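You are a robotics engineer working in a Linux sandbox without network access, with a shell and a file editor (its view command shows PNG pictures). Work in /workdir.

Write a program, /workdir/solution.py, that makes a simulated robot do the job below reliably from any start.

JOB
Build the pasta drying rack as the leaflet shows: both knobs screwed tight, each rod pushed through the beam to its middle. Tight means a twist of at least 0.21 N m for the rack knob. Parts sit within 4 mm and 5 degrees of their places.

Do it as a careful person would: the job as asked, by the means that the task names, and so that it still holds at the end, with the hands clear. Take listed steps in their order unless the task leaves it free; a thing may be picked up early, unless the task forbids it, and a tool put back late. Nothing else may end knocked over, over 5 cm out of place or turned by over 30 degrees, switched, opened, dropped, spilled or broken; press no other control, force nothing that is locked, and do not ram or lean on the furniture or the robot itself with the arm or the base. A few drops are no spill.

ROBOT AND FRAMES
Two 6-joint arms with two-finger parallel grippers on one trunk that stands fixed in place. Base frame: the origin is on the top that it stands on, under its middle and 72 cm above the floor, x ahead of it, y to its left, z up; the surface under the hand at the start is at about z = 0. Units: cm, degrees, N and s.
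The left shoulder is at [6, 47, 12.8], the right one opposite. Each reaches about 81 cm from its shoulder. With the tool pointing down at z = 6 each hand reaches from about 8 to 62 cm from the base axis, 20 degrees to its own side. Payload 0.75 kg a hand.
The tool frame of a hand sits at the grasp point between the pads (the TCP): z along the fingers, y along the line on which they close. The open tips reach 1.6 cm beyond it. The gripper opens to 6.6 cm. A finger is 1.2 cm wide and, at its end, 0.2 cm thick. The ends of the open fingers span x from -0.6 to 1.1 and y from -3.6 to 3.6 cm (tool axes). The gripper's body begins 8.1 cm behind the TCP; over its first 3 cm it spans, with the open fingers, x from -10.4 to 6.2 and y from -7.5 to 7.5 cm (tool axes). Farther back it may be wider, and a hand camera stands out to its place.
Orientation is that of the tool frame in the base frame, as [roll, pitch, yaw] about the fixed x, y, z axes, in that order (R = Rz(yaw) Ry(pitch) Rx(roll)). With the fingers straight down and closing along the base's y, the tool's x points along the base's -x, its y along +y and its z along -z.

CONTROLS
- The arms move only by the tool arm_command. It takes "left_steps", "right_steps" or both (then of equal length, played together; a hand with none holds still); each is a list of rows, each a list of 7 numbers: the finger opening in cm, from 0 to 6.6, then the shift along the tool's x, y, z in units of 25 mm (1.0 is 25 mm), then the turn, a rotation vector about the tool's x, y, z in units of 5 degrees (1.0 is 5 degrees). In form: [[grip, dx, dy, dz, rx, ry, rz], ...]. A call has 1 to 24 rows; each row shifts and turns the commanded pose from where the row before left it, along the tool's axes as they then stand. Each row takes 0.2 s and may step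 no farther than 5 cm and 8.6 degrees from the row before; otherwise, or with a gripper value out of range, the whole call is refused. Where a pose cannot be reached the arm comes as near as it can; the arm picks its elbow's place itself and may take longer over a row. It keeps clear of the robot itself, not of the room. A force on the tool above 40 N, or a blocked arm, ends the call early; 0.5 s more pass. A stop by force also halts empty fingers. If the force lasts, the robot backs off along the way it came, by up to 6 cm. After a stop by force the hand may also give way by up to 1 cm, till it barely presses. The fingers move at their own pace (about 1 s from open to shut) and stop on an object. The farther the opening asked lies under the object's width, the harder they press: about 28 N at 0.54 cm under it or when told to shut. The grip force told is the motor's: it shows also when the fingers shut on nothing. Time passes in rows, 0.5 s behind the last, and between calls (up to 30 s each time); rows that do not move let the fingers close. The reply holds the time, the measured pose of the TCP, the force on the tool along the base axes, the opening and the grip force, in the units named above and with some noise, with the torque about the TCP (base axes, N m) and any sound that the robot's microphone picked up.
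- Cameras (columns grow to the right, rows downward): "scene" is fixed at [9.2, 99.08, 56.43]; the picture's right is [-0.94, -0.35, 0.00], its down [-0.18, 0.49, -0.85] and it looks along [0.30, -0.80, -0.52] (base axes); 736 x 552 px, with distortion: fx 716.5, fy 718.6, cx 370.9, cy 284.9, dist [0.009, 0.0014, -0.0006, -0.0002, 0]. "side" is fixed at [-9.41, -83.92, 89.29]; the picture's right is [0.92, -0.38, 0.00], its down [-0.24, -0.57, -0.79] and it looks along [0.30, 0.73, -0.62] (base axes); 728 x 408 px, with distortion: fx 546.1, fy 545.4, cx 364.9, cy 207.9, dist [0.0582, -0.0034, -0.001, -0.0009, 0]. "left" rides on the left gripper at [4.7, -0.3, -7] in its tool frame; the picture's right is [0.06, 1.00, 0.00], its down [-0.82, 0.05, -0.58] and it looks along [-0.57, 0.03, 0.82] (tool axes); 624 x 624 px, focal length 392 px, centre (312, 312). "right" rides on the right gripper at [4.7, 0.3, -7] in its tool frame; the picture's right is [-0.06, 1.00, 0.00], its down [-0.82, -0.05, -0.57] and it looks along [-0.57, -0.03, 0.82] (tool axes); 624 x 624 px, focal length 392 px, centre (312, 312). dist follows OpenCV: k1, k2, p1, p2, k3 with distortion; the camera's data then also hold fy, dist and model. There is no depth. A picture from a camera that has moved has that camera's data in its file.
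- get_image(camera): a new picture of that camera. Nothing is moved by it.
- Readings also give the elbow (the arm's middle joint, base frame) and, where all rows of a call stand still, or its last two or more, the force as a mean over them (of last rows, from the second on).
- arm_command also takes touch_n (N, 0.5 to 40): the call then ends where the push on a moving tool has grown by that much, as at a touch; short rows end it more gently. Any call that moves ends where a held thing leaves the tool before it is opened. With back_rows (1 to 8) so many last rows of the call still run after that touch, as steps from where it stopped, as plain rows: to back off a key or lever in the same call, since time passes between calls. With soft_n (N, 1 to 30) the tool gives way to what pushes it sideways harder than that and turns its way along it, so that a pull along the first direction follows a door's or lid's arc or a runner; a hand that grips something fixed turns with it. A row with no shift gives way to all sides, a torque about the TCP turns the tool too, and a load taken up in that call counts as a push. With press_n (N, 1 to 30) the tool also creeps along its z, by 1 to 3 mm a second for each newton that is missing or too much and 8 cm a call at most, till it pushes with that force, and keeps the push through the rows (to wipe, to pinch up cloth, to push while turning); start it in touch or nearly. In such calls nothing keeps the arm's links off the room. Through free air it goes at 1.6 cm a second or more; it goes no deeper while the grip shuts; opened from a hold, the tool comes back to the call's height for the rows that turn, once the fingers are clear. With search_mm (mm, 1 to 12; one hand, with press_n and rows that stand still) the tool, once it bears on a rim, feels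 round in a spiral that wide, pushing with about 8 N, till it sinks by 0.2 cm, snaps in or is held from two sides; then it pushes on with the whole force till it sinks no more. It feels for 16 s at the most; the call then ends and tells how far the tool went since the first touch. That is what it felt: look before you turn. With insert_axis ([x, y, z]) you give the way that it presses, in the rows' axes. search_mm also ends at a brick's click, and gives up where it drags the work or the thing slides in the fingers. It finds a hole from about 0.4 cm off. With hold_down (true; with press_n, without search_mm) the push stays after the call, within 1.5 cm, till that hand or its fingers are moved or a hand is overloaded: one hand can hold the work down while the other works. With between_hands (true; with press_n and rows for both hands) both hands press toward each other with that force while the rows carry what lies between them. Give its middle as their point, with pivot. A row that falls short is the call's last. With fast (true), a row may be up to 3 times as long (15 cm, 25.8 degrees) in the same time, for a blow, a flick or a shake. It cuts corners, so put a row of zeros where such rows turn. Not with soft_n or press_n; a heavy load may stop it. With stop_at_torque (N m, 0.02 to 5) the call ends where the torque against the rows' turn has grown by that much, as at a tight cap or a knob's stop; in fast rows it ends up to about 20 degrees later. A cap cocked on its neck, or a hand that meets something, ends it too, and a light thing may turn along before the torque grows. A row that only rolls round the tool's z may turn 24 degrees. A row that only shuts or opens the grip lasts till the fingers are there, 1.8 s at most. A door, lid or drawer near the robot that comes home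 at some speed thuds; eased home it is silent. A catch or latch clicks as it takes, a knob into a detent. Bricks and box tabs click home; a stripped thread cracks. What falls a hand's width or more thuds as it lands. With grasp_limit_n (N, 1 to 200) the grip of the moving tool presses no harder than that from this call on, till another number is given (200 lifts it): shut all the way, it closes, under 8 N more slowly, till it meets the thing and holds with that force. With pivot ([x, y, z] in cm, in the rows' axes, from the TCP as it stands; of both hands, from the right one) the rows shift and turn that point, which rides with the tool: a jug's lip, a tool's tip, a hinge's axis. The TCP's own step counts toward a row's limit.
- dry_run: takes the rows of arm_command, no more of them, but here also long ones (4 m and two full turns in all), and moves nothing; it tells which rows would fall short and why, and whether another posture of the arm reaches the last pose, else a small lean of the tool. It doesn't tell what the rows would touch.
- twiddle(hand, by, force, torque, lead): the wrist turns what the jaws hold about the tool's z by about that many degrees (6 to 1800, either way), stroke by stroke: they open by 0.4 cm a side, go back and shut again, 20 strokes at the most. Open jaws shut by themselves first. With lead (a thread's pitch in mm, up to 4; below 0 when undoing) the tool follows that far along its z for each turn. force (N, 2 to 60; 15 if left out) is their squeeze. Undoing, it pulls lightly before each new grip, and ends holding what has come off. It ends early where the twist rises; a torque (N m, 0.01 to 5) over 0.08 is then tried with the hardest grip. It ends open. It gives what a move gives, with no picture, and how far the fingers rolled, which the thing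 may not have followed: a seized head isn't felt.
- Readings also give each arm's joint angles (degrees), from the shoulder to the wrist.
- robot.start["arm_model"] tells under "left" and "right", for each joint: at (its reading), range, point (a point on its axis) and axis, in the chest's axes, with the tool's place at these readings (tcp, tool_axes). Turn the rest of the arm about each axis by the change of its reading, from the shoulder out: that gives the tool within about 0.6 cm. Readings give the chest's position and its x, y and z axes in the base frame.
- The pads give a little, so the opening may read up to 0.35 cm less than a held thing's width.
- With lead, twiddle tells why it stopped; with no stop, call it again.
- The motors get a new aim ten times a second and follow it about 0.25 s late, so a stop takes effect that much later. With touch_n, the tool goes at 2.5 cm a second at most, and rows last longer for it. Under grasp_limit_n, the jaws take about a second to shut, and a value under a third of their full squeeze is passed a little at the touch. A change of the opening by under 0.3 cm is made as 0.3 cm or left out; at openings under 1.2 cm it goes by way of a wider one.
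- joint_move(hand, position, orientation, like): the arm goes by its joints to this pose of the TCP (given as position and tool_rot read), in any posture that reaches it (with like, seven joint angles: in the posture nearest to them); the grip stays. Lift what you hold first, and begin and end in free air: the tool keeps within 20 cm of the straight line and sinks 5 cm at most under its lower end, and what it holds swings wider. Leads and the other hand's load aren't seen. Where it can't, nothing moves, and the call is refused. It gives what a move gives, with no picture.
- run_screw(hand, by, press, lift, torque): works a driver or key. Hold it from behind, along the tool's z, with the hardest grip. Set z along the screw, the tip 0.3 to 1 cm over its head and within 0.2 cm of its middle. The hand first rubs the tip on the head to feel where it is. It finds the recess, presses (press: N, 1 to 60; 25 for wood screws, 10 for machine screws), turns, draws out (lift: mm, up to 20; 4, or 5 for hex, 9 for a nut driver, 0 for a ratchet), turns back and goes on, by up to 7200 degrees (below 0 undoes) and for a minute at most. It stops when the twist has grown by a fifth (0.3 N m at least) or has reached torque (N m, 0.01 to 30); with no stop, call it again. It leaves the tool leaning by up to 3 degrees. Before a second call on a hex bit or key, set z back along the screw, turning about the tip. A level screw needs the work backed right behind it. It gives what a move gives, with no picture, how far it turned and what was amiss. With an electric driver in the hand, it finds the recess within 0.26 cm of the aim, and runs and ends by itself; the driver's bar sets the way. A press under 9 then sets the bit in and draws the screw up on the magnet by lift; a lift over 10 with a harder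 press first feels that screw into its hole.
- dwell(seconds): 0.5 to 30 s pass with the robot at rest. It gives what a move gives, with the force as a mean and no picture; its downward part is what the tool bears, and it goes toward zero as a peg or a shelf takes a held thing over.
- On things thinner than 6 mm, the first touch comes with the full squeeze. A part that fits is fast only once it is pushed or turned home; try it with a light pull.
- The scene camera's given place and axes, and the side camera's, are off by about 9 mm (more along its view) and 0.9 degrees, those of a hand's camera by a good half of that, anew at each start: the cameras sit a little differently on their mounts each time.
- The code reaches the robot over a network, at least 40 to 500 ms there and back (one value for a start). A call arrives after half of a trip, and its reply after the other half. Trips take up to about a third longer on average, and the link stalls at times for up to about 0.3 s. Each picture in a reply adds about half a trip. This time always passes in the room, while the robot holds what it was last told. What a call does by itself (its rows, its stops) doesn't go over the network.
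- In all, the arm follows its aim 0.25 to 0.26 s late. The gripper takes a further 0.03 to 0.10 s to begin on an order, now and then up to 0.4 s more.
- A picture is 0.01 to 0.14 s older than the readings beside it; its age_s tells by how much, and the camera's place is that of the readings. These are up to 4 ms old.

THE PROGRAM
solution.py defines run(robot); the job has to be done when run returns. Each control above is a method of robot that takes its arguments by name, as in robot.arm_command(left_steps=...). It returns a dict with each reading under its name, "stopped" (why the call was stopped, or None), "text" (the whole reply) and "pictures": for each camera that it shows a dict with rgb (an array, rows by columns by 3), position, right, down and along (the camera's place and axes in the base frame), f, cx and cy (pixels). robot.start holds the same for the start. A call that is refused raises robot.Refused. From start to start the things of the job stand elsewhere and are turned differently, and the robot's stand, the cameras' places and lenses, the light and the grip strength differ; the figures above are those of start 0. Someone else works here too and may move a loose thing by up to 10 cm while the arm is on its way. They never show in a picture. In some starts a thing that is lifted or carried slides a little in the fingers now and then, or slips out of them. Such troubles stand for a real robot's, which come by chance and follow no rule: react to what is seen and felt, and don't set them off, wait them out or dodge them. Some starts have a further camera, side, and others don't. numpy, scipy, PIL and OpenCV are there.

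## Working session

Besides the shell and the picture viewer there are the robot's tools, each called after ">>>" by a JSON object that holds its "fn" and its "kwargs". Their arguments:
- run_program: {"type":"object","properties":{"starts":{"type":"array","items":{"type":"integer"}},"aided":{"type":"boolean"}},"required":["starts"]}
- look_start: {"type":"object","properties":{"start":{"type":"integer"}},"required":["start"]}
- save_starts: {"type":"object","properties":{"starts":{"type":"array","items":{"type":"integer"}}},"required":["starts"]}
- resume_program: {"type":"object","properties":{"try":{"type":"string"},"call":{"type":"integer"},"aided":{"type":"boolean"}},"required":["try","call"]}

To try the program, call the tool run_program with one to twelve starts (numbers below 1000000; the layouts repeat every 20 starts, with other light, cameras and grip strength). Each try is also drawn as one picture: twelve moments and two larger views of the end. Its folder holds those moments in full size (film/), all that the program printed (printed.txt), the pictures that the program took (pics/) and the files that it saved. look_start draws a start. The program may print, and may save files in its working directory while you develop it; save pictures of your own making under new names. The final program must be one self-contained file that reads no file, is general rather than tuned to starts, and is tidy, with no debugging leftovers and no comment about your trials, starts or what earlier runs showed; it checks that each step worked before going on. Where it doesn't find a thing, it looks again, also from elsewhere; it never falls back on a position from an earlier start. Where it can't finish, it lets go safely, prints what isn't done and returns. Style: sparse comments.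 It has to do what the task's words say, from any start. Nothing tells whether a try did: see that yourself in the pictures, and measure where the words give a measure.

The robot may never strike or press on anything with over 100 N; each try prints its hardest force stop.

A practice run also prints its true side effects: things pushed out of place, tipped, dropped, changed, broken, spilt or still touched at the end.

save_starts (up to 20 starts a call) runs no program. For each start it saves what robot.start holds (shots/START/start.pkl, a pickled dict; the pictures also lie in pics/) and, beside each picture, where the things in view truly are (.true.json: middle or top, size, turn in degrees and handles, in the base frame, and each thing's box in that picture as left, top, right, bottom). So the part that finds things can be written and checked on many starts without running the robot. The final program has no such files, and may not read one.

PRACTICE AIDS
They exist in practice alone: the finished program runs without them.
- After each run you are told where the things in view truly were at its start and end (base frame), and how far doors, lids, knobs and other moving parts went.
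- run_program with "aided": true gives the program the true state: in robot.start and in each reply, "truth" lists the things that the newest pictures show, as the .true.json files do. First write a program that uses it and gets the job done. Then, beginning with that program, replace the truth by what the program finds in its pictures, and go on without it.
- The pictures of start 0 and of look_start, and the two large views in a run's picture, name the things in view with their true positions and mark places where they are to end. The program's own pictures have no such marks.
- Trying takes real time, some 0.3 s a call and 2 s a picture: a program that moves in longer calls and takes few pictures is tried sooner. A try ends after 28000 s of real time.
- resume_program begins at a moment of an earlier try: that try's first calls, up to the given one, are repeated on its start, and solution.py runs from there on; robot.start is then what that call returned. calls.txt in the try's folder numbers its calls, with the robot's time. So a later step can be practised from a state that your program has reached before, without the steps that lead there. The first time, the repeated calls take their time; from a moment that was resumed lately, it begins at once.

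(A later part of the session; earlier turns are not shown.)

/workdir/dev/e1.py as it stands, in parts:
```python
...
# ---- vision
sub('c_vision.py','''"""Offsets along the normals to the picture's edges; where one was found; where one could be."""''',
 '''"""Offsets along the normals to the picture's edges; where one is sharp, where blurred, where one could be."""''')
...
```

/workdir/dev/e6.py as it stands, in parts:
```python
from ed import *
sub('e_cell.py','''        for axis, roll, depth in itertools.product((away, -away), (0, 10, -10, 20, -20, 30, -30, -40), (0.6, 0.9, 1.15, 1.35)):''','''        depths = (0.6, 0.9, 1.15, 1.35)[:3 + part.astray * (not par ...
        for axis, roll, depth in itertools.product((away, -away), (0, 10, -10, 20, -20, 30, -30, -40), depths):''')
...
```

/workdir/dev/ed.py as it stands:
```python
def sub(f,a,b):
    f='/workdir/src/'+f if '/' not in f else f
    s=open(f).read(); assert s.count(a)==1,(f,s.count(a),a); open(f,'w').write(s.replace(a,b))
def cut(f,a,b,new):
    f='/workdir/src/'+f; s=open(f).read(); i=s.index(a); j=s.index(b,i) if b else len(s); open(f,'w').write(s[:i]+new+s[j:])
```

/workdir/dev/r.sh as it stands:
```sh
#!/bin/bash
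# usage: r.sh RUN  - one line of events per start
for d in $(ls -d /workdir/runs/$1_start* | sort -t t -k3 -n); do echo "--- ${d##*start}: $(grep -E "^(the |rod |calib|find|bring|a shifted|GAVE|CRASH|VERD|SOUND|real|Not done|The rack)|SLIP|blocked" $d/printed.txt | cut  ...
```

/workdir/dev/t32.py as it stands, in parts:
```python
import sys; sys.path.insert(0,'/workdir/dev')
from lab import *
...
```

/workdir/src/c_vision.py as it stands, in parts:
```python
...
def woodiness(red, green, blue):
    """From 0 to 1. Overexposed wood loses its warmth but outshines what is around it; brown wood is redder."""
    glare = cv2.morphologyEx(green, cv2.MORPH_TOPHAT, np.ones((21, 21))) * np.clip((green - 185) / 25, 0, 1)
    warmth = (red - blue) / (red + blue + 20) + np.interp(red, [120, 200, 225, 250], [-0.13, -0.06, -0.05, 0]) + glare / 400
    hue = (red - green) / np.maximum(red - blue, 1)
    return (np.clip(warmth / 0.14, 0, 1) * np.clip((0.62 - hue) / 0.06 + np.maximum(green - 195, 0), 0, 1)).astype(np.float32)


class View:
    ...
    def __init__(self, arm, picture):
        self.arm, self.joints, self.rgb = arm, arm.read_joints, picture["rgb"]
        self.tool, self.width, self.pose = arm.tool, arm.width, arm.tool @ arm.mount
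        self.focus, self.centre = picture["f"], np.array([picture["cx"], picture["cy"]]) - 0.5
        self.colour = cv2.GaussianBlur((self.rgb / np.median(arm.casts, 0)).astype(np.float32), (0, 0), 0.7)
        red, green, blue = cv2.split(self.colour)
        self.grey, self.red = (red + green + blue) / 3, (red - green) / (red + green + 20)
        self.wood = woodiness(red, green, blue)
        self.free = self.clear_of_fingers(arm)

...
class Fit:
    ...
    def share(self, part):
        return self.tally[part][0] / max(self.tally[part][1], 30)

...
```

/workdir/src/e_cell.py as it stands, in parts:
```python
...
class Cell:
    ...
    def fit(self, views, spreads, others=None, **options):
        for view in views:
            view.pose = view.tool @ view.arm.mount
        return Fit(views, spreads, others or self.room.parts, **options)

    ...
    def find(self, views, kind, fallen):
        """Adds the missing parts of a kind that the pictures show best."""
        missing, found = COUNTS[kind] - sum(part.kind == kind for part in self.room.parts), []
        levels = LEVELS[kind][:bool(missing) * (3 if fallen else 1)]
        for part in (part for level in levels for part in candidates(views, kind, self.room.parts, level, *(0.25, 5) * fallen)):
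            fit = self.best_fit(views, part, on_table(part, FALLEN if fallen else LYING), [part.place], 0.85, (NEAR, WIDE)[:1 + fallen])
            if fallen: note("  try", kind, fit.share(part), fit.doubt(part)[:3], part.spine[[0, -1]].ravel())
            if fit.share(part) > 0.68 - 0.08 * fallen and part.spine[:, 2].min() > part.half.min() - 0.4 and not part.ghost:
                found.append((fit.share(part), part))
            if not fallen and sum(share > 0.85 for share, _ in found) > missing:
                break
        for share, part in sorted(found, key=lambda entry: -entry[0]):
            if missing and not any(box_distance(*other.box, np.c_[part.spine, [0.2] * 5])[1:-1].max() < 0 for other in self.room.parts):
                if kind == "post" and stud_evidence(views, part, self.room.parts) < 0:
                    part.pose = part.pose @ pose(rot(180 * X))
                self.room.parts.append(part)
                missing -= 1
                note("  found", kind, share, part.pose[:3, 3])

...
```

View /workdir/pics/a.png

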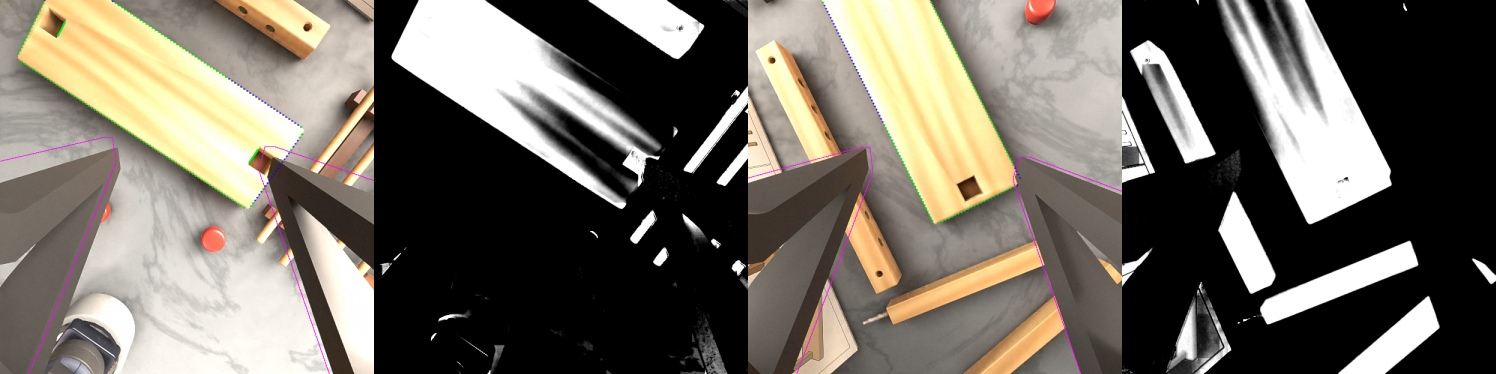

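```bash
cd /workdir/dev; cat > /tmp/e.py <<'E'
import sys; sys.path.insert(0,'/workdir/dev')
from ed import *
sub('c_vision.py','''        self.colour = cv2.GaussianBlur((self.rgb / np.median(arm.casts, 0)).astype(np.float32), (0, 0), 0.7)
''','''        unclipped = np.clip((255 - self.rgb.max(2, keepdims=True)) / 15, 0, 1)
        cast = 1 + (np.median(arm.casts, 0) - 1) * unclipped
        self.colour = cv2.GaussianBlur((self.rgb / cast).astype(np.float32), (0, 0), 0.7)
''')
sub('c_vision.py','[-0.13, -0.06, -0.05, 0])','[-0.13, -0.06, -0.05, 0.03])')
sub('e_cell.py','found.append((fit.share(part), part))','found.append((fit.share(part) * min(fit.tally[part][0] / 100, 1), part))')
E
python /tmp/e.py; time OMP_NUM_THREADS=1 python t36.py | tee /tmp/after.txt
```

```text
 1 | kn 2 0.96 0.98 e0.01 | be 1 1.00 1.00 e0.00 | po 2 0.88 0.93 e0.00 | ro 7 0.92 0.95 e0.01 plan 0.98 | l [0.99 1.  ] | r [0.81 0.99]
 4 | kn 2 0.90 0.92 e0.00 | be 1 0.97 0.97 e0.00 | po 2 0.98 0.99 e0.00 | ro 7 0.92 0.94 e0.02 plan 0.89 | l [0.9  0.97] | r [0.97 0.98]
 6 | kn 2 0.99 0.99 e0.01 | be 1 0.99 0.99 e0.00 | po 2 0.97 0.99 e0.00 | ro 7 0.92 0.96 e0.01 plan 0.99 | l [1. 1.] | r [1. 1.]
 9 | kn 2 0.96 0.98 e0.00 | be 1 1.00 1.00 e0.00 | po 2 0.97 0.98 e0.00 | ro 7 0.97 0.98 e0.01 plan 0.98 | l [1. 1.] | r [1. 1.]
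10 | kn 2 0.94 0.97 e0.00 | be 1 0.99 0.99 e0.00 | po 2 0.96 0.98 e0.00 | ro 7 0.90 0.96 e0.01 plan 1.00 | l [1. 1.] | r [0.98 0.99]
12 | kn 2 0.97 0.98 e0.03 | be 1 0.86 0.86 e0.03 | po 2 0.88 0.91 e0.06 | ro 7 0.93 0.96 e0.05 plan 0.99 | l [0.97 1.  ] | r [0.99 0.99]
13 | kn 2 0.97 0.98 e0.00 | be 1 1.00 1.00 e0.00 | po 2 0.99 0.99 e0.00 | ro 7 0.97 0.98 e0.01 plan 0.98 | l [1. 1.] | r [1. 1.]
15 | kn 2 0.92 0.93 e0.00 | be 1 1.00 1.00 e0.00 | po 2 1.00 1.00 e0.00 | ro 7 0.97 0.98 e0.10 plan 0.98 | l [1. 1.] | r [1. 1.]
17 | kn 2 0.93 0.96 e0.00 | be 1 1.00 1.00 e0.00 | po 2 0.99 1.00 e0.00 | ro 7 0.91 0.95 e0.01 plan 0.98 | l [1. 1.] | r [1. 1.]
19 | kn 2 0.87 0.88 e0.00 | be 1 1.00 1.00 e0.01 | po 2 0.99 0.99 e0.01 | ro 7 0.93 0.95 e0.02 plan 0.99 | l [1. 1.] | r [0.99 1.  ]
20 | kn 2 0.93 0.96 e0.00 | be 1 1.00 1.00 e0.00 | po 2 0.97 0.99 e0.00 | ro 7 0.92 0.94 e0.03 plan 0.97 | l [1. 1.] | r [1. 1.]
21 | kn 2 0.94 0.96 e0.00 | be 1 1.00 1.00 e0.00 | po 2 1.00 1.00 e0.00 | ro 7 0.86 0.91 e0.01 plan 0.99 | l [0.89 1.  ] | r [0.97 0.99]
22 | kn 2 0.94 0.96 e0.00 | be 1 0.99 0.99 e0.00 | po 2 0.98 0.98 e0.00 | ro 7 0.97 0.98 e0.01 plan 0.97 | l [0.99 1.  ] | r [0.99 1.  ]
23 | kn 2 0.90 0.93 e0.00 | be 1 0.99 0.99 e0.00 | po 2 0.98 0.99 e0.00 | ro 7 0.91 0.94 e0.01 plan 0.99 | l [0.99 1.  ] | r [0.99 1.  ]
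24 | kn 2 0.93 0.95 e0.00 | be 1 1.00 1.00 e0.00 | po 2 0.97 0.99 e0.00 | ro 7 0.93 0.95 e0.01 plan 0.99 | l [1. 1.] | r [1. 1.]
25 | kn 2 0.90 0.95 e0.00 | be 1 0.99 0.99 e0.00 | po 2 0.99 1.00 e0.00 | ro 7 0.93 0.96 e0.00 plan 0.99 | l [1. 1.] | r [0.99 1.  ]
26 | kn 2 0.93 0.96 e0.00 | be 1 1.00 1.00 e0.01 | po 2 0.98 0.99 e0.00 | ro 7 0.94 0.97 e0.01 plan 0.98 | l [1. 1.] | r [1. 1.]
27 | kn 2 0.93 0.94 e0.00 | be 1 0.98 0.98 e0.00 | po 2 0.99 1.00 e0.00 | ro 7 0.94 0.97 e0.03 plan 0.97 | l [0.99 1.  ] | r [0.98 1.  ]
28 | kn 2 0.98 0.99 e0.00 | be 1 0.97 0.97 e0.00 | po 2 0.99 0.99 e0.00 | ro 7 0.94 0.96 e0.01 plan 0.99 | l [1. 1.] | r [0.98 0.99]
29 | kn 2 0.93 0.94 e0.03 | be 1 1.00 1.00 e0.03 | po 2 0.98 0.99 e0.03 | ro 7 0.91 0.92 e0.28 plan 0.83 | l [1. 1.] | r [0.89 1.  ]
32 | kn 2 0.98 0.99 e0.00 | be 1 1.00 1.00 e0.00 | po 2 0.98 0.98 e0.00 | ro 7 0.95 0.97 e0.01 plan 1.00 | l [1. 1.] | r [0.99 1.  ]
33 | kn 2 0.97 0.98 e0.06 | be 1 1.00 1.00 e0.00 | po 2 0.99 0.99 e0.03 | ro 7 0.90 0.96 e0.04 plan 0.87 | l [1. 1.] | r [1. 1.]
real	0m57.878s
user	1m48.040s
sys	0m1.780s
```

>>> {"fn": "run_program", "kwargs": {"starts": [29], "aided": true}}

```text
start 29: the program ran to its end; ended at 2101 s after 1022 calls; force stops 0; side effects: none; picture: runs/046_start29/film.png
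truly, at the start (base frame, cm): drying rack base middle [31.8, 14.7, 1.3], turned -90.0 degrees; drilled beam middle [48.3, 6.0, 1.4], turned -93.0 degrees; rack post middle [30.2, 39.8, 1.1], turned -96.0 degrees; rack post middle [35.5, 34.7, 1.1], turned -90.0 degrees; drying rod middle [31.4, -9.5, 1.7], turned -91.0 degrees; drying rod middle [30.6, -13.5, 1.7], turned -91.0 degrees; drying rod middle [31.0, -17.5, 1.7], turned -91.0 degrees; drying rod middle [31.3, -21.5, 1.7], turned -91.0 degrees; drying rod middle [30.5, -25.5, 1.7], turned -91.0 degrees; drying rod middle [30.7, -29.5, 1.7], turned -91.0 degrees; drying rod middle [30.1, -33.5, 1.7], turned -91.0 degrees; rack knob middle [21.6, 13.9, 1.2], turned 126.0 degrees; rack knob middle [17.0, 2.6, 1.2], turned -137.0 degrees; rod rest middle [30.8, -21.6, 1.0], turned -91.0 degrees; drying rack leaflet middle [65.1, 13.0, 11.8], turned -88.0 degrees; press barrel middle [32.0, -44.5, 4.8], turned -90.0 degrees
truly, at the end (base frame, cm): drying rack base middle [31.8, 24.8, 1.3], turned -91.0 degrees; drilled beam middle [31.7, 24.8, 23.9], turned -91.0 degrees; rack post middle [31.6, 10.8, 13.5], turned 178.0 degrees; rack post middle [32.0, 38.8, 13.5], turned 178.0 degrees; drying rod middle [32.1, 35.6, 23.8], turned -90.0 degrees; drying rod middle [31.9, 32.0, 23.8], turned -91.0 degrees; drying rod middle [31.9, 28.4, 23.8], turned -90.0 degrees; drying rod middle [31.7, 24.8, 23.8], turned -90.0 degrees; drying rod middle [31.8, 21.2, 23.9], turned -91.0 degrees; drying rod middle [31.6, 17.6, 23.8], turned -91.0 degrees; drying rod middle [31.7, 14.0, 23.8], turned -91.0 degrees; rack knob middle [31.6, 10.8, 26.5], turned -93.0 degrees; rack knob middle [32.0, 38.8, 26.5], turned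 52.0 degrees; rod rest middle [30.8, -20.7, 1.0], turned -91.0 degrees; press barrel middle [32.0, -44.5, 4.8], turned -90.0 degrees; bronze pasta die middle [23.5, -44.0, 0.8], turned 0.0 degrees
```

```bash
cd /workdir; dev/r.sh 046 20; echo; grep -n -A400 "## rod 1" runs/046_start29/printed.txt | grep -E "##|inspect|review|slide|hole|VERD|real" | cut -c1-150
```

```text
--- 29: VERDICT post z [13.5 13.5] beam z 23.9 knob z [26.5 26.5] rods [ 0.18  0.03  0.08 -0.07  0.08 -0.06  0.09] twists [0.31 0.35]|real 2325 cpu 65 t 2099.4 |

111:## rod 1
130-f135   hole [-7.91  0.05  0.06]
137-f143   slide -6.59 -6.71 [ 0.03 -0.1   0.02]
140-f147   slide -5.39 -5.51 [ 0.04 -0.08  0.03]
143-f151   slide -4.19 -4.4 [ 0.14 -0.16  0.06]
146-f155   slide -2.99 -3.12 [ 0.05 -0.13  0.03]
149-f159   slide -1.79 -1.92 [ 0.02 -0.15 -0.02]
152-f163   slide -0.59 -0.86 [ 0.   -0.27 -0.02]
155-f167   slide 0.27 0.02 [ 0.12 -0.12 -0.  ]
158-f180   inspect rod 10.8 122 1.0 0.11 [ 0.11  0.02 -0.01  0.   -0.03  0.51]
160-## rod 2
181-f201   hole [-7.83  0.09  0.05]
188-f209   slide -6.5 -6.65 [ 0.05  0.04 -0.07]
191-f213   slide -5.3 -5.53 [ 0.14  0.04 -0.1 ]
194-f217   slide -4.1 -4.25 [ 0.05  0.06 -0.04]
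197-f221   slide -2.9 -3.11 [ 0.09 -0.02 -0.15]
200-f225   slide -1.7 -1.92 [ 0.04  0.01 -0.19]
203-f229   slide -0.5 -0.71 [ 0.06  0.04 -0.05]
206-f233   slide 0.21 -0.01 [ 0.08  0.   -0.08]
209-f246   inspect rod 7.2 123 0.98 0.11 [ 0.03  0.02 -0.01  0.    0.24  0.62]
211-## rod 3
234-f283   hole [-7.99  0.02  0.08]
241-f291   slide -6.64 -6.82 [ 0.05  0.04 -0.09]
244-f295   slide -5.44 -5.58 [-0.02  0.02 -0.11]
247-f299   slide -4.24 -4.5 [ 0.09 -0.02 -0.14]
250-f303   slide -3.04 -3.23 [ 0.01  0.04 -0.14]
253-f307   slide -1.84 -2.05 [ 0.07  0.09 -0.07]
256-f311   slide -0.64 -0.91 [ 0.1  -0.03 -0.09]
259-f315   slide 0.27 0.14 [-0.06 -0.06 -0.06]
262-f319   slide 0.13 0.05 [ 0.05 -0.1  -0.04]
265-f332   inspect rod 3.6 121 0.98 0.11 [ 0.13  0.02 -0.    0.   -0.11  0.65]
267-## rod 4
291-f348   hole [-7.79 -0.    0.05]
298-f356   slide -6.02 -6.74 [ 0.08 -0.21  0.07]
301-f360   slide -4.82 -5.57 [ 0.09 -0.05  0.01]
304-f364   slide -3.62 -4.32 [ 0.05 -0.09  0.08]
307-f368   slide -2.42 -3.09 [-0.01 -0.23  0.06]
310-f372   slide -1.22 -1.95 [ 0.05 -0.09  0.03]
313-f376   slide -0.02 -0.75 [ 0.08 -0.09  0.09]
316-f380   slide 0.73 0.13 [-0.03 -0.02  0.08]
319-f384   slide 0.6 -0.09 [ 0.01 -0.14  0.05]
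322-f397   inspect rod 0.0 122 1.0 0.11 [-0.09  0.03 -0.    0.   -0.16  0.73]
324-## rod 5
347-f413   hole [-7.97 -0.1   0.17]
354-f421   slide -6.68 -6.97 [ 0.08  0.02 -0.06]
357-f425   slide -5.48 -5.65 [-0.09 -0.07 -0.15]
360-f429   slide -4.28 -4.54 [-0.04  0.06 -0.26]
363-f433   slide -3.08 -3.27 [-0.09  0.08 -0.18]
366-f437   slide -1.88 -2.19 [-0.11 -0.   -0.27]
369-f441   slide -0.68 -0.85 [-0.15  0.09 -0.21]
372-f445   slide 0.17 0.06 [-0.16  0.23 -0.11]
375-f458   inspect rod -3.6 122 0.99 0.11 [ 0.1   0.02  0.   -0.    0.4   0.11]
377-## rod 6
401-f491   hole [-7.99 -0.26  0.23]
408-f499   slide -6.73 -6.72 [-0.11  0.12 -0.02]
411-f503   slide -5.53 -5.63 [0.02 0.11 0.02]
414-f507   slide -4.33 -4.46 [ 0.03  0.16 -0.01]
417-f511   slide -3.13 -3.1 [-0.11  0.12  0.06]
420-f515   slide -1.93 -2.1 [ 0.09  0.12 -0.01]
423-f519   slide -0.73 -0.8 [-0.    0.06  0.06]
426-f523   slide 0.07 -0.03 [-0.02  0.09 -0.06]
429-f538   inspect rod -7.2 123 1.0 0.11 [ 0.03  0.02 -0.01  0.    0.27  0.6 ]
431-## rod 7
454-f571   hole [-7.82 -0.11  0.17]
461-f579   slide -6.55 -6.59 [-0.03  0.01  0.01]
464-f583   slide -5.35 -5.49 [ 0.02 -0.09 -0.07]
467-f587   slide -4.15 -4.27 [ 0.01 -0.12 -0.06]
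470-f591   slide -2.95 -3.07 [-0.03 -0.12 -0.03]
473-f595   slide -1.75 -1.87 [-0.08 -0.12 -0.08]
476-f599   slide -0.55 -0.74 [-0.04 -0.07 -0.16]
479-f603   slide 0.19 0.02 [-0.    0.02 -0.02]
482-f616   inspect rod -10.8 97 0.8 0.12 [ 0.11  0.02 -0.01 -0.    0.25  0.3 ]
484-## the last look at the rods
487-f620   review -10.8 True [  0.1  -10.82  -0.01   0.    -0.65   0.37]
488-f621   review -7.2 True [ 0.03 -7.22 -0.01  0.   -0.67  0.34]
489-f622   review -3.6 True [ 0.13 -3.62  0.01  0.   -0.7   0.02]
490-f623   review 0.0 True [ 0.04 -0.    0.    0.   -0.55  0.71]
491-f624   review 3.6 True [ 0.09  3.59 -0.01  0.   -0.51  0.56]
492-f625   review 7.2 True [ 0.07  7.19 -0.04  0.   -0.36  0.34]
493-f626   review 10.8 True [ 0.09 10.79 -0.02  0.   -0.39  0.69]
496-VERDICT post z [13.5 13.5] beam z 23.9 knob z [26.5 26.5] rods [ 0.18  0.03  0.08 -0.07  0.08 -0.06  0.09] twists [0.31 0.35]
497-real 2325 cpu 65 t 2099.4 
```

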